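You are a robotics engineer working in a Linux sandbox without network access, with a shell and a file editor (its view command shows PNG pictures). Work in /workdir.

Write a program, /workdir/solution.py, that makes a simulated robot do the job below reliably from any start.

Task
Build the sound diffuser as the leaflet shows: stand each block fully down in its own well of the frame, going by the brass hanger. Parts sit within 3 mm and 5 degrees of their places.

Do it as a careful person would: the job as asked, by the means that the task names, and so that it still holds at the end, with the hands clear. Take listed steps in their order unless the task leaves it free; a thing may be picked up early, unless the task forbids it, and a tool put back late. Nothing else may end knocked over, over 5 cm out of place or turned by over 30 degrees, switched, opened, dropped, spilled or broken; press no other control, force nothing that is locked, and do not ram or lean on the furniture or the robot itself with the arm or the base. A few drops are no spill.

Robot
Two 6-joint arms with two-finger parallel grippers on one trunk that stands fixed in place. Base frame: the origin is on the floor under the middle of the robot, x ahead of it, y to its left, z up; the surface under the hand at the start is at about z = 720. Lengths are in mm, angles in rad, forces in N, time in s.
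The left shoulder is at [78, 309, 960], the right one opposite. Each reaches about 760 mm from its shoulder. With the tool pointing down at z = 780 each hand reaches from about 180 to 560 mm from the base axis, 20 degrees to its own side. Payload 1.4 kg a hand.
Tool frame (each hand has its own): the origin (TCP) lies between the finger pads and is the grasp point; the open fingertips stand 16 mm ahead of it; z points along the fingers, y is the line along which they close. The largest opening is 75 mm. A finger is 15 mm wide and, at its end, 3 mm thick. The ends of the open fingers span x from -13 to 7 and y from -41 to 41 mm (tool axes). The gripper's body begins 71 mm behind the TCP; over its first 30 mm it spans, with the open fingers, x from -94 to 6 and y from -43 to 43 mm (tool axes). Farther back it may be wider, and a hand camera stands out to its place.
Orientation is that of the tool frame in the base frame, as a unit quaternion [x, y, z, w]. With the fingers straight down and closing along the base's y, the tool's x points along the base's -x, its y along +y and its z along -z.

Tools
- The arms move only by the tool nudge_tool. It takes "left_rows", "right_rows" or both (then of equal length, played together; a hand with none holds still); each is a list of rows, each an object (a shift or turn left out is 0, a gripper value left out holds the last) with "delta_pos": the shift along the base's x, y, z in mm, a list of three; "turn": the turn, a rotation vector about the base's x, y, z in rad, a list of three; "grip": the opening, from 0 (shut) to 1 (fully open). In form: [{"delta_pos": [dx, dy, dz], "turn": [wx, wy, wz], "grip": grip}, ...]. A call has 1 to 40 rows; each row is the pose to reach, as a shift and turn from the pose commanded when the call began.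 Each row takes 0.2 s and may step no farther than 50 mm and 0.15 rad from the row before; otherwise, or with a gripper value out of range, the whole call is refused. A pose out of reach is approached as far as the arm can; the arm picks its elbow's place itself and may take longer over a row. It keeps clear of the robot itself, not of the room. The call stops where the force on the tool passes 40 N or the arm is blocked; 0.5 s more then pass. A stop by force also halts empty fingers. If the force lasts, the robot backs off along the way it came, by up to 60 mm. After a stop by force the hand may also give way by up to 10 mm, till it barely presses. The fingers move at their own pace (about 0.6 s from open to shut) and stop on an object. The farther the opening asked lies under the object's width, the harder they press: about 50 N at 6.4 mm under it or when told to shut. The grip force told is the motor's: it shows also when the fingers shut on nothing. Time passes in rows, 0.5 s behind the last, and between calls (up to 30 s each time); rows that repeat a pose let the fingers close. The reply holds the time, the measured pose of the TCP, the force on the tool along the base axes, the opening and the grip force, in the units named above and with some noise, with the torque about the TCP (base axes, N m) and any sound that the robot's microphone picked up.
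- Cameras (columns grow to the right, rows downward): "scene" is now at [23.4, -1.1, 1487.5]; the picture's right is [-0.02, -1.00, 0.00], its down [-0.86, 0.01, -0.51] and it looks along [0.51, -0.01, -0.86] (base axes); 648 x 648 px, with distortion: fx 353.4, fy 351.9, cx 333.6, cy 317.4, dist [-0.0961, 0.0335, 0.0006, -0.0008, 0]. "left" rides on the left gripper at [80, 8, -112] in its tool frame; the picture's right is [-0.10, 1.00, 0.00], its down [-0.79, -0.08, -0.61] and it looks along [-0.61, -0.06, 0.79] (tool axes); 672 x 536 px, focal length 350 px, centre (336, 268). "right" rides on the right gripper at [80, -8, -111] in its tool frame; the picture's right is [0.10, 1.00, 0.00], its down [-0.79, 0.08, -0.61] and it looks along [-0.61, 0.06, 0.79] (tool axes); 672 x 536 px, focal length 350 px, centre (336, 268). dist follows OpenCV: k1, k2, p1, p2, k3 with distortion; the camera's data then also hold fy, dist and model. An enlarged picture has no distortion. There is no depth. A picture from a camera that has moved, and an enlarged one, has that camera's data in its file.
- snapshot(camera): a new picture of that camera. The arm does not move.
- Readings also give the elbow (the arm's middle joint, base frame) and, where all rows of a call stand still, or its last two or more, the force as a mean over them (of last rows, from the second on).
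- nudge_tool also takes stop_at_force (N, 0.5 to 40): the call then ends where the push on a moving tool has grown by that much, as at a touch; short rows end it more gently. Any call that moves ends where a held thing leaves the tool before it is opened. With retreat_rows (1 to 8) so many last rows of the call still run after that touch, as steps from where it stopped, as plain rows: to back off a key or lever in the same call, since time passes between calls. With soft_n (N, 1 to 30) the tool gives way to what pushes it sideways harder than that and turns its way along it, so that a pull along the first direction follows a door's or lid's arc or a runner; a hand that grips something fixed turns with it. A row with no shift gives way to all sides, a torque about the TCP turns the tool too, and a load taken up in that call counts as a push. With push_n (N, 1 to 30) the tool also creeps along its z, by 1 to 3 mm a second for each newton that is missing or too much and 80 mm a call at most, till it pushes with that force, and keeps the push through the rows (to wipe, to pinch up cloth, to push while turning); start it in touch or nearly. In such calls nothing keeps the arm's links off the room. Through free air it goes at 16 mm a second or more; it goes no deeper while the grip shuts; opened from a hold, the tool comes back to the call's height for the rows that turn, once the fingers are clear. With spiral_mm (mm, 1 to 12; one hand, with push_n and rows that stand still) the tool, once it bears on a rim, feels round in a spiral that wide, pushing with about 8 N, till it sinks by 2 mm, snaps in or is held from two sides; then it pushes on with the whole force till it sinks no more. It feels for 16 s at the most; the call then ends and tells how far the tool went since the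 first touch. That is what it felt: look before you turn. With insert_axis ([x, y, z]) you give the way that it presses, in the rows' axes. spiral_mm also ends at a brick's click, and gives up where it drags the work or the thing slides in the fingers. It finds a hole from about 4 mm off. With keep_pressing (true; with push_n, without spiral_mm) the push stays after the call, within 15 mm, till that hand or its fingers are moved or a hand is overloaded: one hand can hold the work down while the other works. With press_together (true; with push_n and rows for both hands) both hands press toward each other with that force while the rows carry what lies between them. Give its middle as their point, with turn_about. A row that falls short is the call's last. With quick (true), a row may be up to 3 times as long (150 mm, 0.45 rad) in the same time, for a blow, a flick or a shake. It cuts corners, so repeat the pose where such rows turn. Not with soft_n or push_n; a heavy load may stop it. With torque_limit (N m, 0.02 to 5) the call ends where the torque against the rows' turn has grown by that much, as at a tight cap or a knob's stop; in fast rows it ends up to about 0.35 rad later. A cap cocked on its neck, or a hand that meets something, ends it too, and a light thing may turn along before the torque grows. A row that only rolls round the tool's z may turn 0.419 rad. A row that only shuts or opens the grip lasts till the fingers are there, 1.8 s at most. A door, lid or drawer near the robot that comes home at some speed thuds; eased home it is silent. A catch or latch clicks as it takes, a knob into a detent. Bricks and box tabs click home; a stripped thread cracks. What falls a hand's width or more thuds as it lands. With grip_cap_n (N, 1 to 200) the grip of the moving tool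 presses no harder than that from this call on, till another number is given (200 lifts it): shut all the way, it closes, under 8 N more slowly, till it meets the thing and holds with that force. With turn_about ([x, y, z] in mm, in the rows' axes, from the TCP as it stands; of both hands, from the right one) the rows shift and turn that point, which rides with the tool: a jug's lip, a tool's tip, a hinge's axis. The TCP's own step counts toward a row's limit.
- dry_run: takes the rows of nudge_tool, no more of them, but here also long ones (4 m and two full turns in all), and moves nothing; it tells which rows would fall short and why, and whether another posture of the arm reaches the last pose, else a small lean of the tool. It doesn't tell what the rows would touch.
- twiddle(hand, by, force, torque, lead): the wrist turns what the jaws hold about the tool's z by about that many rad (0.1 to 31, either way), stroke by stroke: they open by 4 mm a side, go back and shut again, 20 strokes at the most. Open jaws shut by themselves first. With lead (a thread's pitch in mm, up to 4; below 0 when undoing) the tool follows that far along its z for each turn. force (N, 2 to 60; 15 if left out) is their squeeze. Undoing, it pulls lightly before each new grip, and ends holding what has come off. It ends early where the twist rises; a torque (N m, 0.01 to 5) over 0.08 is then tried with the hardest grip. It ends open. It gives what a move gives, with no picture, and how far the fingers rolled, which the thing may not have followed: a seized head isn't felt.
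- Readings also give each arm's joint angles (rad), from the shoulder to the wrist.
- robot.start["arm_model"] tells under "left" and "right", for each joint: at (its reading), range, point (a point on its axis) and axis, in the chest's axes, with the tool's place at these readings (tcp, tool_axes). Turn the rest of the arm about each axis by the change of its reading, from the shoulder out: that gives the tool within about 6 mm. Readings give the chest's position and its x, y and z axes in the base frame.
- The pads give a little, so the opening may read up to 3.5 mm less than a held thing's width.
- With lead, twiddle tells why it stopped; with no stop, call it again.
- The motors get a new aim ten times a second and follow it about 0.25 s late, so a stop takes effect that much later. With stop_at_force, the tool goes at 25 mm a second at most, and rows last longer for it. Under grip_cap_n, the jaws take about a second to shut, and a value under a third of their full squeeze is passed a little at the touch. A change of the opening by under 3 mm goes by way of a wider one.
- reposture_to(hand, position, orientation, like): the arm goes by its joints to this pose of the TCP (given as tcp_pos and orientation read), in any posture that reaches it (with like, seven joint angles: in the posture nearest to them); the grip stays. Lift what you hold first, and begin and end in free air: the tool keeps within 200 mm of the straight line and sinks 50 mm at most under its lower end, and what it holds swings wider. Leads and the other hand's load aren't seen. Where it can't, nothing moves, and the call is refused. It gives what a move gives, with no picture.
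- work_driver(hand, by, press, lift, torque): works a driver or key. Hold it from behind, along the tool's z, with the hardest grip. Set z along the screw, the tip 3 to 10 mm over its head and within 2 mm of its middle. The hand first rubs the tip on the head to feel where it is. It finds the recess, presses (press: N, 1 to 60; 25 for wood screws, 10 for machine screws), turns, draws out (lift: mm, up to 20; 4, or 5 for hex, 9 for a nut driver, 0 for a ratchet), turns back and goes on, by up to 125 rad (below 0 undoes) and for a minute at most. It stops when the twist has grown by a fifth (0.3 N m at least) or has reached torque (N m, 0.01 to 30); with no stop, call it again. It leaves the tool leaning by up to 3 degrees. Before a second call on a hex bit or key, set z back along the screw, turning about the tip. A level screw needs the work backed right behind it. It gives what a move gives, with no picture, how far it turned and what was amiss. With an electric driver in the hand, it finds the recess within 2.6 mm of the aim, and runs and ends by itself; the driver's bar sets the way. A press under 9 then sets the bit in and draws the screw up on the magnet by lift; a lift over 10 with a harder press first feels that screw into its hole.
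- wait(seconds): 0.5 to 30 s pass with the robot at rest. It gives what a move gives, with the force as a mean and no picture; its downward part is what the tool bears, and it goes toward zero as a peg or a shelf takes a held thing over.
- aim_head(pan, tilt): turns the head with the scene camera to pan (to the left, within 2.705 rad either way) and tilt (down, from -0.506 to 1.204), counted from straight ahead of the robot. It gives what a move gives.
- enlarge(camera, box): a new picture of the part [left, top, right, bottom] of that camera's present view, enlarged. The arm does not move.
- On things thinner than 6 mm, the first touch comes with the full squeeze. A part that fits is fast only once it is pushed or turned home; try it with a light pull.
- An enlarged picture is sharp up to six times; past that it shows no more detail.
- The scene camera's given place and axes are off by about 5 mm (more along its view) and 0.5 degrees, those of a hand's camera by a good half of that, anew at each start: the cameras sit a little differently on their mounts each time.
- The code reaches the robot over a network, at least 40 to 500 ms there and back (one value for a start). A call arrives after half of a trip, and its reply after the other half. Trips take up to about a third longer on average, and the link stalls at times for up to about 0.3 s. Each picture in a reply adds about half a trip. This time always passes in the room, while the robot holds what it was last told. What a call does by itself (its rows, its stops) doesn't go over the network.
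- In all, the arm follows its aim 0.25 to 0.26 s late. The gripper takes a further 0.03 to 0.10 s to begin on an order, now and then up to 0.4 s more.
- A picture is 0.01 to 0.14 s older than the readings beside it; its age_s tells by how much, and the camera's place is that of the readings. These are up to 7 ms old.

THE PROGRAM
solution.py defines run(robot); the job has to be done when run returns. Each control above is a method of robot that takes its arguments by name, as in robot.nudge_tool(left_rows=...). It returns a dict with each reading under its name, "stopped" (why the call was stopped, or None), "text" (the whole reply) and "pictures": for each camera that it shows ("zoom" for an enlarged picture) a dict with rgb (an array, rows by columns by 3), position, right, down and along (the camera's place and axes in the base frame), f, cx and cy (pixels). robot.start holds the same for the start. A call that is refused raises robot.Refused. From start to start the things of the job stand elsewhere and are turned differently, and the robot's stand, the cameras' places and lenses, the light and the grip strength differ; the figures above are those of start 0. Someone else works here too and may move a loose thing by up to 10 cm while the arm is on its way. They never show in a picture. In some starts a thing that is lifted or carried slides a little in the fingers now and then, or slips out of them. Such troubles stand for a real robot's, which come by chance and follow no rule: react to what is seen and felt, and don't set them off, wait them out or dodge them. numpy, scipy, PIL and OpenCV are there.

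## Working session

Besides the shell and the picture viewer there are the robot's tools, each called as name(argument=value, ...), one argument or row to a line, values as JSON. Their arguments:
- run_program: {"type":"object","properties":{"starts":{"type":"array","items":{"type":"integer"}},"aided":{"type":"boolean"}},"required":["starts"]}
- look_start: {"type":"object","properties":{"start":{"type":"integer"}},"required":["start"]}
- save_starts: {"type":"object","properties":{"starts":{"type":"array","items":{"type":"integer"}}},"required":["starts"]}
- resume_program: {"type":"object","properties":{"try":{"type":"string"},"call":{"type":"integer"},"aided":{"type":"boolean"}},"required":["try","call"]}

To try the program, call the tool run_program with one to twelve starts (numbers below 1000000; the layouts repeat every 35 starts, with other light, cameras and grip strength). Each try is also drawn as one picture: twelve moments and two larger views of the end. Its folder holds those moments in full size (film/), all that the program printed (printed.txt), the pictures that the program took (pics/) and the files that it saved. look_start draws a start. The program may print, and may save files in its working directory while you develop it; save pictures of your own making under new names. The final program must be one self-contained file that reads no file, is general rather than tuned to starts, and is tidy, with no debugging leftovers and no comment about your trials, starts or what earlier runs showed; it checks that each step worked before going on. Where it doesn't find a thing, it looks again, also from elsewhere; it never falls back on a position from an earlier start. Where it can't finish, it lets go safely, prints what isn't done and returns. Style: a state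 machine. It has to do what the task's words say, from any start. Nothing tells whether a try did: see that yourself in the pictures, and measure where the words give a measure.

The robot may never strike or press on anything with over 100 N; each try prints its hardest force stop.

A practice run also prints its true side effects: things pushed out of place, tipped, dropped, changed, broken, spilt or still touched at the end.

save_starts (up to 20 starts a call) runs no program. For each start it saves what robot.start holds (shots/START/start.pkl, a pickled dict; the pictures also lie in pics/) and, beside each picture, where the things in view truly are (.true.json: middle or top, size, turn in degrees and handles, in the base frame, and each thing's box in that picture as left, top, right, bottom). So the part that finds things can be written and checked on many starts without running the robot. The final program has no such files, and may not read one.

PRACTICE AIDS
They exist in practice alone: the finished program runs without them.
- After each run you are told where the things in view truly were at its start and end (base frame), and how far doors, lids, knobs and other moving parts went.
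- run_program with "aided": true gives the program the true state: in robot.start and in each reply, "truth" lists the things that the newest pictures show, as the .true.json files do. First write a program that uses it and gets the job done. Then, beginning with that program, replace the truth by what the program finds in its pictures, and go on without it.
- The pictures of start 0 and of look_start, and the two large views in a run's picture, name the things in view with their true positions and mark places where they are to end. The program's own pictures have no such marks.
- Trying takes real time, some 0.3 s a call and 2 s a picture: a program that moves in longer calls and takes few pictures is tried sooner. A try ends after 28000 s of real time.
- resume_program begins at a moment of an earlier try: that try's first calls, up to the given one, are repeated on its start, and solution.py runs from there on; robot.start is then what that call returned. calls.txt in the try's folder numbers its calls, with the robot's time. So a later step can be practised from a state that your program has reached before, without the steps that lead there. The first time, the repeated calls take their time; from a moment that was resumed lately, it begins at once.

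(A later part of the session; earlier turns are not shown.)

```bash
cd /workdir && cat src/f_arm.py src/g_plan.py
```

```text
# ---------------------------------------------------------------- moving and looking

class ToolError:
    """What the hand camera has taught about how far the tool truly lies from its reading (a Kalman filter)."""

    PASSING = 9  # so many of the first parts stand for play, and last only while the arm keeps its place

    def __init__(self, linkage, reading):
        self.linkage = linkage
        count = self.basis(reading).shape[1]
        self.mean, self.covariance = np.zeros(count), np.eye(count)

    def basis(self, reading):
        """The twist of the tool for one standard deviation of each source of error."""
        angles, points, axes = self.linkage.solve(reading)
        joints, tcp = self.linkage.jacobian(reading) * DEG, reading[:3, 3]
        return np.hstack([
            joints * (0.16, 0.13, 0.13, 0.13, 0.1, 0.1), twists(tcp, 0.7 * np.eye(3)),
            joints * (0.5, 0.5, 0.5, 2.6, 1.6, 2.8),
            joints * 0.25 * (angles - (0, 0.6, 1.3, 1.0, 1.57, 0)),
            joints[:, 1:4] * 0.3 * length((points[4] - points[1:4])[:, :2]) / 400,
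            twists(points[0], 6 * np.eye(3), (0.5 * DEG * X, 0.5 * DEG * Y)),
            twists(tcp, (*unit(np.diff(points[1:5], axis=0)), 1.6 * axes[1])),
            twists(tcp, 0.7 * reading[:3, :3].T, 0.25 * DEG * reading[:3, :3].T)])

    def true_pose(self, reading):
        return motions((self.basis(reading) @ self.mean)[None], reading[:3, 3])[0] @ reading

    def reading_for(self, true_pose):
        reading = true_pose
        for _ in range(3):
            reading = true_pose @ inverse(self.true_pose(reading)) @ reading
        return reading

    def freedom(self, reading):
        basis = self.basis(reading)
        return np.linalg.cholesky(basis @ self.covariance @ basis.T)

    def learn(self, reading, state, covariance):
        """Takes over the outcome of a fit that was made with this freedom."""
        gain = np.linalg.solve(self.freedom(reading), self.basis(reading) @ self.covariance).T
        self.mean = self.mean + gain @ state
        self.covariance = self.covariance - gain @ (np.eye(6) - covariance) @ gain.T

    def loosen(self, distance):
        keep = np.where(np.arange(len(self.mean)) < self.PASSING, 0.97 * np.exp(-distance / 150), 1)
        self.mean = keep * self.mean
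        self.covariance = np.outer(keep, keep) * self.covariance + np.diag(1 - keep ** 2)


class Arm:
    """One arm with its gripper and camera. Poses given to it and taken from it are true ones, not readings."""

    def __init__(self, robot, hand):
        self.robot, self.hand = robot, hand
        self.linkage, self.gripper = Linkage(hand, robot.start), Gripper(SIDE[hand])
        self.read(robot.start)
        self.command = self.reading
        self.error = ToolError(self.linkage, self.reading)
        self.mount = inverse(self.reading) @ camera_pose(robot.start["pictures"][hand])
        self.mounts, self.table = [], None
        self.load, self.grasp = None, None  # the held block, and the tool's pose in that block's axes
        self.grasp_known = False

    def read(self, reply):
        self.reading = pose(Rotation.from_quat(reply[f"{self.hand}_orientation"]).as_matrix(),
                            reply[f"{self.hand}_tcp_pos"])
        self.force = np.array(reply[f"{self.hand}_ft_force"])
        self.opening = reply[f"{self.hand}_opening"]

    @property
    def pose(self):
        return self.error.true_pose(self.reading)

    def reaches(self, tool):
        return self.linkage.room(self.error.reading_for(tool)) > 0.04

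    def drawn_in(self, tool):
        """A pose brought nearer to the shoulder, if it needs that to be in reach."""
        inward = unit((self.linkage.base - tool[:3, 3]) * (1, 1, 0))
        nearer = (shifted(tool, inward * distance) for distance in range(0, 100, 5))
        return next(filter(self.reaches, nearer), tool)

    def send(self, commands, opening=None, **options):
        """Plays commanded poses as rows; gives the reason if that was stopped."""
        rows = []
        for command in commands:
            shift, turn = difference(self.command, command)
            rows.append({"delta_pos": shift.tolist(), "turn": turn.tolist()})
            if opening is not None:
                rows[-1]["grip"] = float(np.clip(opening / FULL_OPENING, 0, 1))
        before = self.reading
        reply = self.robot.nudge_tool(**{f"{self.hand}_rows": rows}, **options)
        self.read(reply)
        note_move(self, reply, commands) #DBG
        self.error.loosen(length(difference(before, self.reading)[0]))
        if self.load:
            self.load.pose = self.pose @ inverse(self.grasp)
        if reply["stopped"]:
            way = np.concatenate([between(start, end, np.linspace(0, 1, 30))
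                                  for start, end in zip([self.command, *commands], commands)])
            self.command = way[length((way - self.reading)[:, :3] * (30, 30, 30, 1)).sum(axis=1).argmin()]
        else:
            self.command = commands[-1]
        return reply["stopped"]

    def move(self, *waypoints, step=30.0, trim=0.6, **options):
        """Goes in straight lines through the waypoints; gives the reason if it was stopped.

        The arm comes to rest off its command. trim is the share of that which later moves make up for.
        """
        commands = [self.command]
        for waypoint in waypoints:
            start, end = commands[-1], self.error.reading_for(waypoint)
            shift, turn = difference(*between(start, end, (0.45, 0.55)))
            count = int(10 * max(length(shift) / step, length(turn) / 0.11)) + 1
            commands.extend(between(start, end, np.arange(1, count + 1) / count))
        commands = commands[1:] + commands[-1:]
        for first in range(0, len(commands), 40):
            stopped = self.send(commands[first:first + 40], **options)
            if stopped:
                return stopped
        self.command = between(self.command, self.reading, [trim])[0]
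        return None

    def grip(self, opening):
        self.send([self.command], opening)

    def feels_block(self):
        return abs(self.opening - BLOCK_WIDTH) < 4.5

    def take(self, block):
        self.load, self.grasp = block, inverse(block.pose) @ self.pose
        block.held, block.well = True, None

    def let_go(self, opening):
        if self.load:
            self.load.held = False
        self.load, self.grasp_known = None, False
        self.grip(opening)

    def picture(self, points=None):
        """A picture from the hand camera, enlarged around the points if any are given."""
        if points is None:
            data = self.robot.snapshot(camera=self.hand)["pictures"][self.hand]
        else:
            lens = self.robot.start["pictures"][self.hand]
            data = enlarged(self.robot, self.hand, lens, to_local(self.pose @ self.mount, points))
        picture = Picture(data, self.table)
        picture.pose = self.pose @ self.mount
        hulls = [to_world(self.pose, hull) for hull in self.gripper.hulls(self.opening, camera=False)]
        picture.block_out(hulls, picture.focal / 100)
        return picture

    def look(self, scene, subject, points=None):
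        """Corrects the tool's pose, its load's and the things' by a new picture, above all the subject's.

        Gives the picture and, for each thing in it, how well it is borne out.
        """
        picture, things = self.picture(points), scene.things
        note_before(self, scene, subject, picture) #DBG
        standing = [thing for thing in things if thing is not self.load]
        tool = [picture] + [self.load] * bool(self.load), self.error.freedom(self.reading)
        rough = Fit([picture], things, [tool, scene.freedom_of(subject)])
        rough.search(picture, standing, 1.6)
        found = rough.state
        rough.reset()
        others = [scene.freedom_of(thing) for thing in standing if thing is not subject]
        fit = Fit([picture], things, [tool, scene.freedom_of(subject), *others])
        fit.set(np.r_[found, fit.state[len(found):]])
        fit.refine((9, 6, 4, 3, 2), standing)
        seen = {thing: Evidence(picture, thing, things) for thing in standing}
        if sum(seen[thing].hits for thing in standing if seen[thing].share > 0.55) >= 20:
            self.error.learn(self.reading, fit.state[:6], fit.covariance[:6, :6])
        else:
            fit.reset()
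        if self.load:
            self.find_load(picture, things)
            seen[self.load] = Evidence(picture, self.load, things)
        note_look(self, scene, subject, picture, fit, seen) #DBG
        return picture, {thing: seen[thing].share for thing in things if seen[thing].count >= 15}

    def find_load(self, picture, things):
        """Finds how the held block sits between the fingers. It is taken to have slid only on clear signs."""
        load, tcp, axes = self.load, self.pose[:3, 3], self.pose[:3, :3].T
        slide = twists(tcp, axes * [[2], [0.7], [2]], axes * [[0.7], [2.5], [0.7]] * DEG)

        def settle(place, freedom, reaches):
            load.pose = place
            Fit([picture], things, [([load], freedom)]).refine(reaches, [load])
            seen = Evidence(picture, load, things)
            return seen.merit, seen.count - seen.hits, load.pose

        wide = (14, 9, 6, 4, 3)
        merit, lacking, place = settle(load.pose, *((0.2 * slide, wide[2:]) if self.grasp_known else (slide, wide)))
        self.grasp_known = True
        if lacking > 5:
            swung = motions(np.outer(range(-40, 41, 5), twists(tcp, turns=[DEG * axes[1]])), tcp) @ place
            starts = sweep(picture, load, things, swung, 40, 2, axes[::2])
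            best = max((settle(start, 2 * slide, wide) for start in [place, *starts]), key=lambda found: found[0])
            note("slid?", merit, lacking, best[:2], d6(place, best[2])) #DBG
            if best[0] > merit + 8 and best[1] < lacking - 4:
                place, self.grasp_known = best[2], False
                note("SLID") #DBG
        load.pose = place
        self.take(load)

    def calibrate_camera(self):
        """Learns how the camera shows the table, and its place from where it sees the open fingers."""
        picture = Picture(self.robot.snapshot(camera=self.hand)["pictures"][self.hand])
        self.table = picture.table
        mount = find_mount(picture, self.mount, self.opening)
        if mount is not None:
            self.mounts.append(mount[:3, 3])
            self.mount = pose(mount[:3, :3], np.median(self.mounts, axis=0))


def enlarged(robot, camera, lens, points):
    """The data of an enlarged picture that holds some points, given in the camera's axes."""
    matrix = np.array([[lens["f"], 0, lens["cx"]], [0, lens.get("fy", lens["f"]), lens["cy"]], [0, 0, 1]])
    rays = np.clip(points / np.maximum(points[:, 2:], 1e-3), -1.5, 1.5)
    pixels = cv2.projectPoints(np.c_[rays[:, :2], np.ones(len(rays))], np.zeros(3), np.zeros(3), matrix,
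                               np.array(lens.get("dist", np.zeros(5))))[0][:, 0]
    size = np.array(lens["rgb"].shape[1::-1])
    low, high = np.clip([pixels.min(axis=0), pixels.max(axis=0)], 0, size)
    half = size / 2 * np.clip(((high - low) / size).max(), 1 / 6, 1)
    middle = np.clip((low + high) / 2, half, size - half)
    return robot.enlarge(camera=camera, box=np.r_[middle - half, middle + half].tolist())["pictures"]["zoom"]


class Head:
    """The head camera."""

    FOCAL = 1000.0

    def __init__(self, robot):
        self.robot = robot
        self.correction = np.eye(4)
        self.aim(-0.1)

    def aim(self, pan):
        self.robot.aim_head(pan=pan, tilt=0.98)
        self.lens = self.robot.snapshot(camera="scene")["pictures"]["scene"]

    def overview(self):
        """A sharp picture of the table, joined from three enlarged parts."""
        corners = grid((-0.31, 0.31), (-0.31, 0.31), [1])
        tiles = [enlarged(self.robot, "scene", self.lens, corners + across * X) for across in (-0.5, 0, 0.5)]
        picture = Picture(joined(tiles, self.FOCAL))
        picture.pose = picture.pose @ self.correction
        return picture

    def calibrate(self, picture, scene):
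        """Corrects the camera's height and tilt by the known sizes of the things."""
        camera = twists(picture.centre, [10 * Z], (0.5 * DEG * X, 0.5 * DEG * Y))
        things = [([thing], thing.freedom(15, 2 * DEG, 3 * (thing is not scene.frame))) for thing in scene.things]
        given = picture.pose
        Fit([picture], scene.things, [([picture], camera), *things]).refine((3, 2, 2))
        self.correction = self.correction @ inverse(given) @ picture.pose
        note("head", d6(given, picture.pose)) #DBG


# ---------------------------------------------------------------- planning

SAFE_LEVEL = TABLE_Z + 135  # above everything that stands on the table or in the frame
RELEASE_OPENING = BLOCK_WIDTH + 9
SYMMETRIES = np.array([turn @ pose(turned(flip * X)) for flip in (0, np.pi) for turn in QUARTER_TURNS])


def clearance(tools, points, obstacles, enough=30.0):
    """For each tool pose, the least distance from some points of the tool to the obstacles."""
    placed = at_each(tools, points)
    gaps = np.full(placed.shape[:2], enough)
    for box in obstacles:
        reach = length(box.half) + enough
        near = placed[..., 2] < box.top() + enough
        for axis in (0, 1):
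            near &= np.abs(placed[..., axis] - box.centre[axis]) < reach
        gaps[near] = np.minimum(gaps[near], box.distance(placed[near]))
    return gaps.min(axis=1)


def shortfall(values, wanted, least):
    """A cost that grows from 0 to 1 as values fall from wanted to least, and is endless below that."""
    return np.where(values < least, np.inf, np.maximum(wanted - values, 0) / (wanted - least))


def bulk(arm):
    """Points on the hand and on what it holds, in tool axes."""
    points = arm.gripper.points(arm.opening if arm.load else FULL_OPENING)
    return np.r_[points, to_local(arm.pose, arm.load.surface(12))] if arm.load else points


def raised(arm, tool, level):
    """A tool pose, lifted until no part of the hand or its load is below a level."""
    return shifted(tool, max(0.0, level - to_world(tool, bulk(arm))[:, 2].min()) * Z)


def route(arm, goal, obstacles, lowest):
    """Waypoints up, across and down to a goal, no higher than the obstacles call for."""
    for level in np.arange(lowest, SAFE_LEVEL + 100, 8):
        ends = [arm.drawn_in(raised(arm, tool, level)) for tool in (arm.pose, goal)]
        if clearance(between(*ends, np.linspace(0, 1, 40)), bulk(arm), obstacles).min() > 20:
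            break
    return [*ends, goal]


def viewpoint(arm, point, swing=0.0):
    """A high tool pose whose camera faces a point, from the shoulder's side or swung round the point."""
    offset = point - arm.linkage.base
    heading = np.arctan2(offset[1], offset[0]) + swing
    for back in range(70, 600, 15):
        lean = np.clip(np.arctan2(back + 110, 280) - 38 * DEG, 0, 30 * DEG)
        position = point * (1, 1, 0) - back * turned(heading * Z) @ X + (SAFE_LEVEL + 55) * Z
        tool = pose(tool_axes(heading, lean), position)
        if arm.linkage.room(tool) > 0.15 and 220 < position[0] < 600:
            return tool
    return None


def grasps_of(block):
    """Tool poses, in a block's axes, that take it near its upper end or in its middle, with their costs."""
    depths = sorted({5.0, 8.0, 13.0, 20.0, block.half[2]})
    leans, depths, offsets = grid(np.arange(-90, 90, 5) * DEG, depths, (-9, 0, 9)).T
    tools = np.array([pose(tool_axes(0, lean), (offset, 0, block.half[2] - depth))
                      for lean, depth, offset in zip(leans, depths, offsets)])
    return tools, 1.2 * ((np.minimum(depths, 32) - 20) / 15) ** 2 + 0.08 * np.abs(offsets)


class Berth:
    """A pose in which a block stands or could stand, with the best way for each arm and grasp to serve it."""

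    def __init__(self, block, place, obstacles, well=None):
        self.box, self.obstacles, self.well = Box(place, 2 * block.half), obstacles, well

    def serve(self, arm, grasps, slack=0.0):
        """For each grasp: the cost, the block's pose, and how far above that the fingers have to let go."""
        places = self.box.pose @ SYMMETRIES
        tools = places[:, None] @ grasps
        above = tools + np.outer(np.r_[Z, 0], (0, 0, 0, 70))
        room = np.minimum(arm.linkage.room(tools), arm.linkage.room(above))
        costs = 2 * shortfall(room, 0.24, 0.1 - 0.02 * slack) ** 2
        leans = np.arcsin(np.clip(-tools[..., 2, 0], -1, 1)) / DEG
        costs += ((leans - 12) / 36) ** 2 + bool(self.well) * (np.maximum(leans - 42, 0) / 10) ** 2
        costs += 0.15 * arm.linkage.angles(tools)[..., 5] ** 2
        costs[(tools[..., 2, 2] > -0.2) | (np.abs(tools[..., 2, 1]) > 0.72)] = np.inf
        drops, usable = np.zeros(costs.shape), np.isfinite(costs)
        crowding, drops[usable] = self.crowding(arm.gripper, tools[usable], slack)
        costs[usable] += crowding
        best, each = costs.argmin(axis=0), np.arange(len(grasps))
        return costs[best, each], places[best], drops[best, each]

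    def crowding(self, gripper, tools, slack):
        """The cost of what is near the hand at each tool pose, and the height from which the block must drop."""
        fingers = gripper.fingers(RELEASE_OPENING if self.well else BLOCK_WIDTH)
        gaps, drops = clearance(tools, fingers, self.obstacles), np.zeros(len(tools))
        if self.well:
            tools = tools.copy()
            for _ in range(6):
                tight = gaps < 1.5
                drops[tight] += 2
                tools[tight, 2, 3] += 2
                gaps[tight] = clearance(tools[tight], fingers, self.obstacles, 2.0)
            costs = 0.6 * shortfall(-drops, 0, -8 - slack)
        else:
            costs = 3 * shortfall(gaps, 18, 4.5 - slack) ** 2
            costs += shortfall(at_each(tools, fingers)[..., 2].min(axis=1), TABLE_Z + TRAY_RIM + 4, self.box.bottom() + 3)
        floor = at_each(tools, gripper.body)[..., 2].min(axis=1) - TABLE_Z - TRAY_RIM + 4
        body_gaps = np.minimum(clearance(tools, gripper.body, self.obstacles), floor)
        return costs + 2 * shortfall(body_gaps, 22, 6 - slack) ** 2, drops

    def is_free(self):
        """Whether the block can come down into this place."""
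        column = np.array([shifted(self.box.pose, height * Z) for height in (0, 40, 80)])
        loose = [thing for thing in self.obstacles if isinstance(thing, Block) and not thing.well]
        return clearance(column, to_local(self.box.pose, self.box.surface(10)), loose).min() > 3


class Transfer:
    """One arm takes a block with a grasp (the tool's pose in the block's axes) from one pose to another."""

    def __init__(self, arm, block, grasp, source, target, well, drop, cost):
        self.arm, self.block, self.grasp, self.source, self.target = arm, block, grasp, source, target
        self.well, self.drop, self.cost = well, drop, cost


class Planner:
    """Finds the next transfer for a block: into its well if it can be, or else by way of the bare table."""

    EXTRA_TRANSFER = 2.5

    def __init__(self, arms, scene, block, bare_spots):
        self.arms, self.scene, self.block = arms, scene, block
        self.obstacles = [thing for thing in scene.things if thing is not block]
        self.grasps, self.grasp_costs = grasps_of(block)
        self.source = Berth(block, block.pose, self.obstacles)
        self.bare_spots, self.served = bare_spots, {}

    def serve(self, berth, arm):
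        if (berth, arm) not in self.served:
            self.served[berth, arm] = berth.serve(arm, self.grasps)
        return self.served[berth, arm]

    def link(self, source, target):
        """The best transfer between two berths, if there is one."""
        holder = next((arm for arm in self.arms if arm.load is self.block), None)
        if holder and source is self.source:
            (cost,), (place,), (drop,) = target.serve(holder, holder.grasp[None], slack=2.0)
            usable = np.isfinite(cost) and holder.reaches(place @ holder.grasp)
            return Transfer(holder, self.block, holder.grasp, None, place, target.well, drop, cost) if usable else None
        found = []
        for arm in self.arms:
            take_costs, sources, _ = self.serve(source, arm)
            if np.isinf(take_costs).all():
                continue
            put_costs, targets, drops = self.serve(target, arm)
            costs = take_costs + put_costs + self.grasp_costs
            for k in np.argsort(costs)[:min(30, np.isfinite(costs).sum())]:
                if all(arm.reaches(shifted(place @ self.grasps[k], lift * Z))
                       for place in (sources[k], targets[k]) for lift in (0, 50)):
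                    found.append(Transfer(arm, self.block, self.grasps[k], sources[k], targets[k], target.well,
                                          drops[k], costs[k]))
                    break
        return cheapest(found)

    def spots(self, near, count):
        """Some roomy places on the bare table, well apart and as near to a point as may be."""
        spots = self.bare_spots
        room = np.min([thing.distance(spots + 20 * Z) for thing in self.obstacles], axis=0)
        costs = length((spots - near)[:, :2]) + 150 * shortfall(room, 110, 58)
        for _ in range(count):
            if np.isinf(costs).all():
                return
            spot = spots[costs.argmin()]
            costs[length(spots - spot) < 70] = np.inf
            yield spot

    def resting(self, spot, rotation):
        place = pose(rotation, spot + np.abs(rotation[2]) @ self.block.half * Z)
        return Berth(self.block, place, self.obstacles)

    def standing(self, near, count):
        return [self.resting(spot, turned(yaw * DEG * Z)) for spot in self.spots(near, count) for yaw in (0, 45)]

    def by_way_of(self, berth, onward):
        """The transfer to a berth from which one of the onward berths can be served, at the cost of both."""
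        first = self.link(self.source, berth)
        second = first and cheapest(self.link(berth, target) for target in onward)
        if second:
            first.cost += second.cost + self.EXTRA_TRANSFER
        return second and first

    def to_place(self, place):
        berth = None if place is None else Berth(self.block, place, self.obstacles)
        return self.link(self.source, berth) if berth and berth.is_free() else None

    def to_well(self, well):
        seat = Berth(self.block, self.scene.frame.seat(well, self.block.colour), self.obstacles, well)
        if not seat.is_free():
            return None
        direct = self.link(self.source, seat)
        if self.block.held or direct and direct.cost < 2 + self.EXTRA_TRANSFER:
            return direct
        if all(np.isinf(self.serve(seat, arm)[0]).all() for arm in self.arms):
            return None
        relays = [self.by_way_of(berth, [seat]) for berth in self.standing(np.array([350, 0, TABLE_Z]), 3)]
        return cheapest([direct, *relays]) or (self.stand_up() if self.block.tilt() > 30 * DEG else None)

    def stand_up(self):
        """Stands a lying block on the table, or else lays it where an arm can do so."""
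        upright, turned_round = [], []
        for arm in self.arms:
            for spot in self.spots(arm.linkage.base + (250, -130 * arm.linkage.side, 0), 2):
                offset = spot - arm.linkage.base
                outward = turned(np.arctan2(offset[1], offset[0]) * Z)
                # A squat block may be let go on its edge: it settles on its end.
                leans = (0, 20 * DEG) if self.block.half[2] < self.block.half[0] else (0,)
                berths = [self.resting(spot, outward @ turned(lean * Y)) for lean in leans]
                upright += [self.link(self.source, berth) for berth in berths]
                turned_round.append(self.by_way_of(self.resting(spot, outward @ turned(90 * DEG * Y)), berths))
        return cheapest(upright + turned_round)

    def aside(self):
        """Takes the block to a place where it is in nobody's way."""
        berths = [berth for arm in self.arms for berth in self.standing(arm.linkage.base + 240 * X, 2)]
        moves = [self.link(self.source, berth) for berth in berths if length(berth.box.centre - self.block.centre) > 60]
        return cheapest(moves) or (self.stand_up() if self.block.tilt() > 30 * DEG else None)


def cheapest(transfers):
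    return min(filter(None, transfers), key=lambda transfer: transfer.cost, default=None)
```

```bash
cd /workdir && cat src/z_job.py
```

```text
# ---------------------------------------------------------------- the job

PARKED = {"left": pose(TOOL_DOWN, (300, 500, 960)), "right": pose(TOOL_DOWN, (270, -560, 960))}
GUARD_FORCE = 16.0
MOST_SURVEYS = 60

State = enum.Enum("State", "CLEAR SURVEY SEARCH CHOOSE CALIBRATE APPROACH GRASP CARRY INSERT SET_DOWN RELEASE "
                           "RECOVER GIVE_UP DONE")


class Job:
    """The state machine. Each state is the method of its name, and gives the next state."""

    def __init__(self, robot):
        self.robot = robot
        self.arms = [Arm(robot, hand) for hand in SIDE]
        self.head = Head(robot)
        self.scene = Scene()
        self.plan = None  # the colour for each well
        self.hanger_found = False
        self.bare_spots = None
        self.transfer = None
        self.surveys = 0
        self.searched_for = None

    def run(self):
        state = State.CLEAR
        while state is not State.DONE:
            note_state(self, state) #DBG
            try:
                state = getattr(self, state.name.lower())()
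            except self.robot.Refused as refusal:
                print(f"The robot refused a call: {refusal}")
                self.surveys += 5
                if state is State.GIVE_UP:
                    return
                state = State.CLEAR if self.surveys < MOST_SURVEYS else State.GIVE_UP

    # -------- what there is to do

    @property
    def arm(self):
        return self.transfer.arm

    @property
    def block(self):
        return self.transfer.block

    def holder(self):
        return next((arm for arm in self.arms if arm.load), None)

    def planner(self, block):
        return Planner(self.arms, self.scene, block, self.bare_spots)

    def open_wells(self):
        """The wells that lack their block, in the leaflet's order and, within a step, from the back."""
        right = [block.well for block in self.scene.seated if block.colour == self.plan[block.well]]
        return sorted(set(WELLS) - set(right),
                      key=lambda well: (BLOCK_HEIGHT[self.plan[well]], -self.scene.frame.mouth(well)[0, 3]))

    def unknown(self):
        """The names of the things that have not been found."""
        if not self.scene.frame:
            return ["frame"]
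        return (["leaflet's plan"] * (not self.plan) + ["hanger"] * (not self.hanger_found)
                + [f"{colour} block" for colour in self.scene.missing()])

    def read_directions(self, picture):
        """Takes from a picture what is still unknown of the leaflet's plan and of the hanger's side."""
        self.plan = self.plan or read_plan(picture)
        if not self.hanger_found:
            brass = self.scene.hanger_signs(picture)[:, 1]
            note("hanger", brass) #DBG
            if brass.max() > 0.3 + np.sort(brass)[-2]:
                self.hanger_found = True
                self.scene.frame.pose = self.scene.frame.pose @ QUARTER_TURNS[brass.argmax()]
                for block in self.scene.seated:
                    block.well = self.scene.frame.well_of(block)

    def travel(self, arm, goal):
        """Takes a hand to a pose by a way that passes over everything."""
        return arm.move(*route(arm, goal, [], SAFE_LEVEL), step=40)

    # -------- states

    def clear(self):
        """Takes the hands up and out of the head camera's view."""
        for arm in self.arms:
            for _ in range(3):
                if length(difference(arm.pose, PARKED[arm.hand])[0]) > 30:
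                    self.travel(arm, PARKED[arm.hand])
            if arm.load and not arm.feels_block():
                arm.let_go(FULL_OPENING)
        return State.SURVEY

    def survey(self):
        """Finds everything afresh with the head camera."""
        self.surveys += 1
        if self.surveys > MOST_SURVEYS:
            return State.GIVE_UP
        picture, scene = self.head.overview(), self.scene
        note_before(None, scene, None, picture) #DBG
        before = scene.frame and scene.frame.pose
        scene.find_frame(picture)
        if scene.frame:
            scene.find_blocks(picture)
            if before is None:
                self.head.calibrate(picture, scene)
            elif length(difference(before, scene.frame.pose)[1]) > 20 * DEG:
                self.hanger_found = False
            self.read_directions(picture)
        self.bare_spots = bare_spots(picture)
        note_survey(self, picture) #DBG
        if not self.unknown():
            self.searched_for = None
        return State.SEARCH if self.unknown() not in ([], self.searched_for) else State.CHOOSE

    def search(self):
        """Looks with the hand cameras, from several sides, for what the head camera doesn't show."""
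        left, right = self.arms
        middle = self.scene.frame.centre if self.scene.frame else WORK_AREA.centre
        views = [(right, middle + 70 * X, 45), (right, middle, 0), (right, (520, -350, TABLE_Z), 0),
                 (right, (300, -450, TABLE_Z), 0), (left, middle + 70 * X, -35), (left, (560, 150, TABLE_Z), -30),
                 (left, (330, 400, TABLE_Z), 0), (left, (300, 0, TABLE_Z), 0)]
        for arm, point, swing in views:
            tool = viewpoint(arm, np.array(point), swing * DEG)
            if tool is None or arm.load or not self.unknown():
                continue
            if arm is left:
                self.travel(right, PARKED["right"])
            self.learn_arm(arm)
            self.travel(arm, tool)
            if self.scene.frame or self.scene.find_frame(arm.picture()):
                picture, _ = arm.look(self.scene, self.scene.frame)
                self.scene.add_blocks(picture)
                self.read_directions(picture)
        self.searched_for = self.unknown()
        return State.CLEAR

    def choose(self):
        """Decides on the next transfer."""
        if not (self.plan and self.hanger_found):
            return State.GIVE_UP
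        if self.holder():
            return State.CARRY
        wells = self.open_wells()
        if not wells:
            return State.DONE
        colour = self.plan[wells[0]]
        free = [block for block in self.scene.blocks if not block.well or block.well in wells]
        due = [self.planner(block) for block in free if block.colour == colour]
        options = itertools.chain(
            (cheapest(planner.to_well(well) for planner in due)
             for well in wells if self.plan[well] == colour and not self.scene.block_in(well)),
            (self.planner(block).aside() for block in self.in_the_way(free, colour)))
        self.transfer = next(filter(None, options), None)
        if not self.transfer:
            return State.GIVE_UP
        note("plan", desc(self.transfer)) #DBG
        self.block.pose = self.transfer.source
        return State.APPROACH if self.arm.table else State.CALIBRATE

    def in_the_way(self, blocks, colour):
        """The blocks that lie on or near the frame, or near a block of some colour, the nearest first."""
        wanted = [self.scene.frame] + [block for block in blocks if block.colour == colour]
        gaps = {block: min(thing.distance(block.foot()) for thing in wanted if thing is not block) for block in blocks}
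        return sorted((block for block in blocks if gaps[block] < 110), key=gaps.get)

    def calibrate(self):
        """Before an arm's first transfer: learns how it is off its readings, then plans again with that."""
        self.learn_arm(self.arm)
        return State.CHOOSE

    def learn_arm(self, arm):
        if arm.table:
            return
        arm.grip(FULL_OPENING)
        things = sorted(self.scene.things, key=lambda thing: length(thing.centre - arm.linkage.base))
        points = [np.mean([thing.centre for thing in things[:3]], axis=0), self.scene.frame.centre] if things else []
        for point, swing in zip([*points, WORK_AREA.centre], (0, -15, 25)):
            tool = viewpoint(arm, point, swing * DEG * arm.linkage.side)
            if tool is not None:
                self.travel(arm, tool)
                arm.calibrate_camera()
                if self.scene.frame:
                    arm.look(self.scene, self.scene.frame)
        self.travel(arm, PARKED[arm.hand])

    def is_unchanged(self, shares):
        """Whether a look shows the block to be taken, and its neighbours, where the transfer expects them."""
        shift, turn = difference(self.transfer.source, self.block.pose)
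        near = [share for thing, share in shares.items() if thing.distance(self.block.centre) < 180]
        return shares.get(self.block, 0) > 0.45 and min(near) > 0.15 and length(shift) < 15 and length(turn) < 12 * DEG

    def approach(self):
        """Brings the open fingers just over the block, looking on the way whether it is still there."""
        arm, block, grasp = self.arm, self.block, self.transfer.grasp
        obstacles = [thing for thing in self.scene.things if thing is not block]
        tool = block.pose @ grasp
        over = raised(arm, tool, SAFE_LEVEL - 10)
        back = tool[:3, 2] * (1, 1, 0) * (over - tool)[2, 3] * 0.7
        arm.grip(FULL_OPENING)
        if self.travel(arm, arm.drawn_in(shifted(over, -back))) or not self.is_unchanged(arm.look(self.scene, block)[1]):
            return State.CLEAR
        gap = clearance((block.pose @ grasp)[None], arm.gripper.fingers(BLOCK_WIDTH), obstacles)[0]
        spare = np.clip(gap / 2, 3.5, 12)
        waypoints = route(arm, raised(arm, block.pose @ grasp, block.top() + 10), obstacles, block.top() + 30)
        for _ in range(4):
            if arm.move(*waypoints, step=15, trim=0.8, opening=BLOCK_WIDTH + 2 * spare):
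                break
            if not self.is_unchanged(arm.look(self.scene, block)[1]):
                break
            shift, turn = difference(arm.pose, block.pose @ grasp)
            if abs(shift @ arm.pose[:3, 1]) < 0.4 * spare and length(shift[:2]) < 6 and length(turn) < 3 * DEG:
                return State.GRASP
            hover = raised(arm, block.pose @ grasp, block.top() + 10)
            waypoints = [shifted(hover, 10 * Z), hover]
        return State.CLEAR

    def grasp(self):
        """Lowers the fingers around the block, shuts them and lifts it a little."""
        arm, block = self.arm, self.block
        tool = block.pose @ self.transfer.grasp
        for _ in range(2):
            if length(difference(arm.pose, tool)[0]) > 1.8:
                arm.move(tool, step=8, trim=0.7, stop_at_force=GUARD_FORCE)
        note("at grasp", d6(tool, arm.pose)) #DBG
        if length(difference(arm.pose, tool)[0]) > 7:
            return State.CLEAR
        opening = arm.opening
        arm.grip(0)
        if not arm.feels_block():
            arm.let_go(opening)
            return State.CLEAR
        block.pose = squeezed(block.pose, arm.pose)
        arm.take(block)
        arm.move(shifted(arm.pose, 20 * Z), step=10, trim=0)
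        if not arm.feels_block():
            return State.RECOVER
        arm.look(self.scene, self.scene.frame, around(block, 25))
        return State.CARRY

    def carry(self):
        """Carries the block over its well or, if it cannot go there as it is held, over the bare table."""
        arm, block, well = self.arm, self.block, self.transfer.well
        planner = self.planner(block)
        onward = planner.to_well(well) if well else planner.to_place(self.transfer.target)
        onward = onward or planner.aside()
        if not onward:
            return State.GIVE_UP
        self.transfer = onward
        note("carry", desc(self.transfer)) #DBG
        floor = self.scene.frame.top() if onward.well else TABLE_Z + TRAY_RIM
        stopped = arm.move(*route(arm, onward.target @ arm.grasp, planner.obstacles, floor + 20)[:2], step=25)
        if not arm.feels_block():
            return State.RECOVER
        shares = arm.look(self.scene, self.scene.frame)[1]
        near = [share for thing, share in shares.items() if thing.distance(onward.target[:3, 3]) < 120]
        if stopped or min(near, default=1) < 0.15 or (onward.well and shares.get(self.scene.frame, 1) < 0.6):
            return State.CLEAR
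        return State.INSERT if onward.well else State.SET_DOWN

    def over_well(self, height):
        """The tool's pose for the held block's foot at a height over its well's mouth."""
        seats = self.scene.frame.seat(self.transfer.well, self.block.colour) @ SYMMETRIES
        seat = max(seats, key=lambda seat: np.trace(seat[:3, :3].T @ self.transfer.target[:3, :3]))
        return shifted(seat, (WELL_DEPTH + height) * Z) @ self.arm.grasp

    def foot_over_well(self):
        """Looks where the held block's foot is, in the axes of its well's mouth; None if the view is amiss."""
        mouth = self.scene.frame.mouth(self.transfer.well)
        points = np.r_[around(self.block, 5), to_world(mouth, grid((-70, 70), (-70, 70), [0]))]
        shares = self.arm.look(self.scene, self.scene.frame, points)[1]
        marks = [shares[thing] for thing in (self.scene.frame, *self.scene.seated) if thing in shares]
        if shares.get(self.block, 1) < 0.35 or max(marks, default=1) < 0.55:
            return None
        return to_local(self.scene.frame.mouth(self.transfer.well), self.block.foot())

    def insert(self):
        """Lines the block up with its well by sight, and lowers it until it is as deep as the fingers allow."""
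        arm, frame = self.arm, self.scene.frame
        mouth = frame.mouth(self.transfer.well)[:3, 3]
        gate = max(thing.top() for thing in (frame, *self.scene.seated) if thing.distance(mouth) < 50) - frame.top()
        seat = Berth(self.block, self.transfer.target, self.planner(self.block).obstacles, self.transfer.well)
        heights = [gate + 12]
        for attempt in range(18):
            # Coming down the same way each time makes the joints lag the same way, so that can be trimmed out.
            arm.move(*map(self.over_well, heights), step=8, trim=0.85 * (heights[-1] > 0), stop_at_force=GUARD_FORCE)
            if not arm.feels_block():
                return State.RECOVER
            foot = self.foot_over_well()
            if foot is None:
                return State.CLEAR
            deepest = seat.crowding(arm.gripper, self.over_well(-WELL_DEPTH)[None], 0)[1][0] - WELL_DEPTH
            off, askew = np.abs(foot[:2]).max(), length(difference(arm.pose, self.over_well(0))[1])
            if heights[-1] < 0 and foot[2] < -4 and askew < 3.5 * DEG and arm.grasp_known:
                if foot[2] < deepest + 2.5:
                    return State.RELEASE
                heights = [deepest] if heights[-1] > deepest else [gate + 22, gate + 12]
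            elif foot[2] > max(gate, 7):
                lined_up = off < 3.5 + 3 * (gate == 0) and askew < 4 * DEG and arm.grasp_known
                heights = [3] if lined_up else [gate + 22, gate + 12]
            elif heights[-1] < 0 or not arm.grasp_known:
                arm.move(shifted(arm.pose, (gate + 12 - foot[2]) * Z), step=10, trim=0)
                heights = [gate + 22, gate + 12]
            elif off < 1.3 + 0.07 * attempt and askew < 2 * DEG:
                heights = [max(deepest, -9)]
            else:
                heights = [13, 3]
        self.transfer.well, self.transfer.target = None, None
        return State.CARRY

    def set_down(self):
        """Lowers the block until it touches the table."""
        arm, target = self.arm, self.transfer.target
        arm.move(shifted(target, 14 * Z) @ arm.grasp, step=15, trim=0.8)
        for _ in range(2):
            if arm.feels_block() and self.block.bottom() > TABLE_Z + 4:
                arm.move(shifted(target, -4 * Z) @ arm.grasp, step=3, trim=0, stop_at_force=10)
        return State.RELEASE if arm.feels_block() else State.RECOVER

    def release(self):
        """Lets go, draws the fingers off and looks how the block stands."""
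        arm, block = self.arm, self.block
        note("release", self.scene.height_in_well(block), arm.force) #DBG
        arm.let_go(RELEASE_OPENING if self.transfer.well else FULL_OPENING)
        arm.move(raised(arm, arm.pose, block.top() + 8), step=10, trim=0)
        if self.transfer.well:
            block.pose, block.well = self.scene.frame.seat(self.transfer.well, block.colour), self.transfer.well
            if arm.look(self.scene, block)[1].get(block, 1) < 0.6 or not self.scene.frame.well_of(block):
                block.pose, block.well = shifted(block.pose, 6 * Z), None
                if arm.look(self.scene, block)[1].get(block, 0) < 0.6:
                    self.scene.blocks.remove(block)
                block.well = self.scene.frame.well_of(block)
        return State.CLEAR

    def recover(self):
        """The block has left the fingers: rises, and has it looked for."""
        self.scene.blocks.remove(self.block)
        self.arm.let_go(RELEASE_OPENING)
        return State.CLEAR

    def give_up(self):
        """Puts down what is held, takes the hands away and tells what isn't done."""
        arm = self.holder()
        if arm:
            arm.move(shifted(arm.pose, (TABLE_Z - arm.load.bottom()) * Z), step=5, trim=0, stop_at_force=12)
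            arm.let_go(RELEASE_OPENING)
        if self.unknown():
            print("Not found:", ", ".join(self.unknown()))
        if self.plan and self.hanger_found:
            undone = [self.plan[well] for well in self.open_wells()]
            print("Not done: these blocks are not fully down in their wells:", ", ".join(undone))
        else:
            print("Not done: the blocks could not be given their wells.")
        self.clear()
        return State.DONE


def around(box, margin):
    """The corners of a box that is larger by a margin."""
    return Box(box.pose, 2 * (box.half + margin)).corners()


def squeezed(place, tool):
    """A block's pose once the shutting fingers have centred it and turned its faces to their pads."""
    closing = tool[:3, 1]
    face = max([*place[:3, :2].T, *-place[:3, :2].T], key=lambda normal: normal @ closing)
    centre = place[:3, 3] - closing * (closing @ (place - tool)[:3, 3])
    return pose(turned(np.cross(face, closing)) @ place[:3, :3], centre)


def run(robot):
    Job(robot).run()
```

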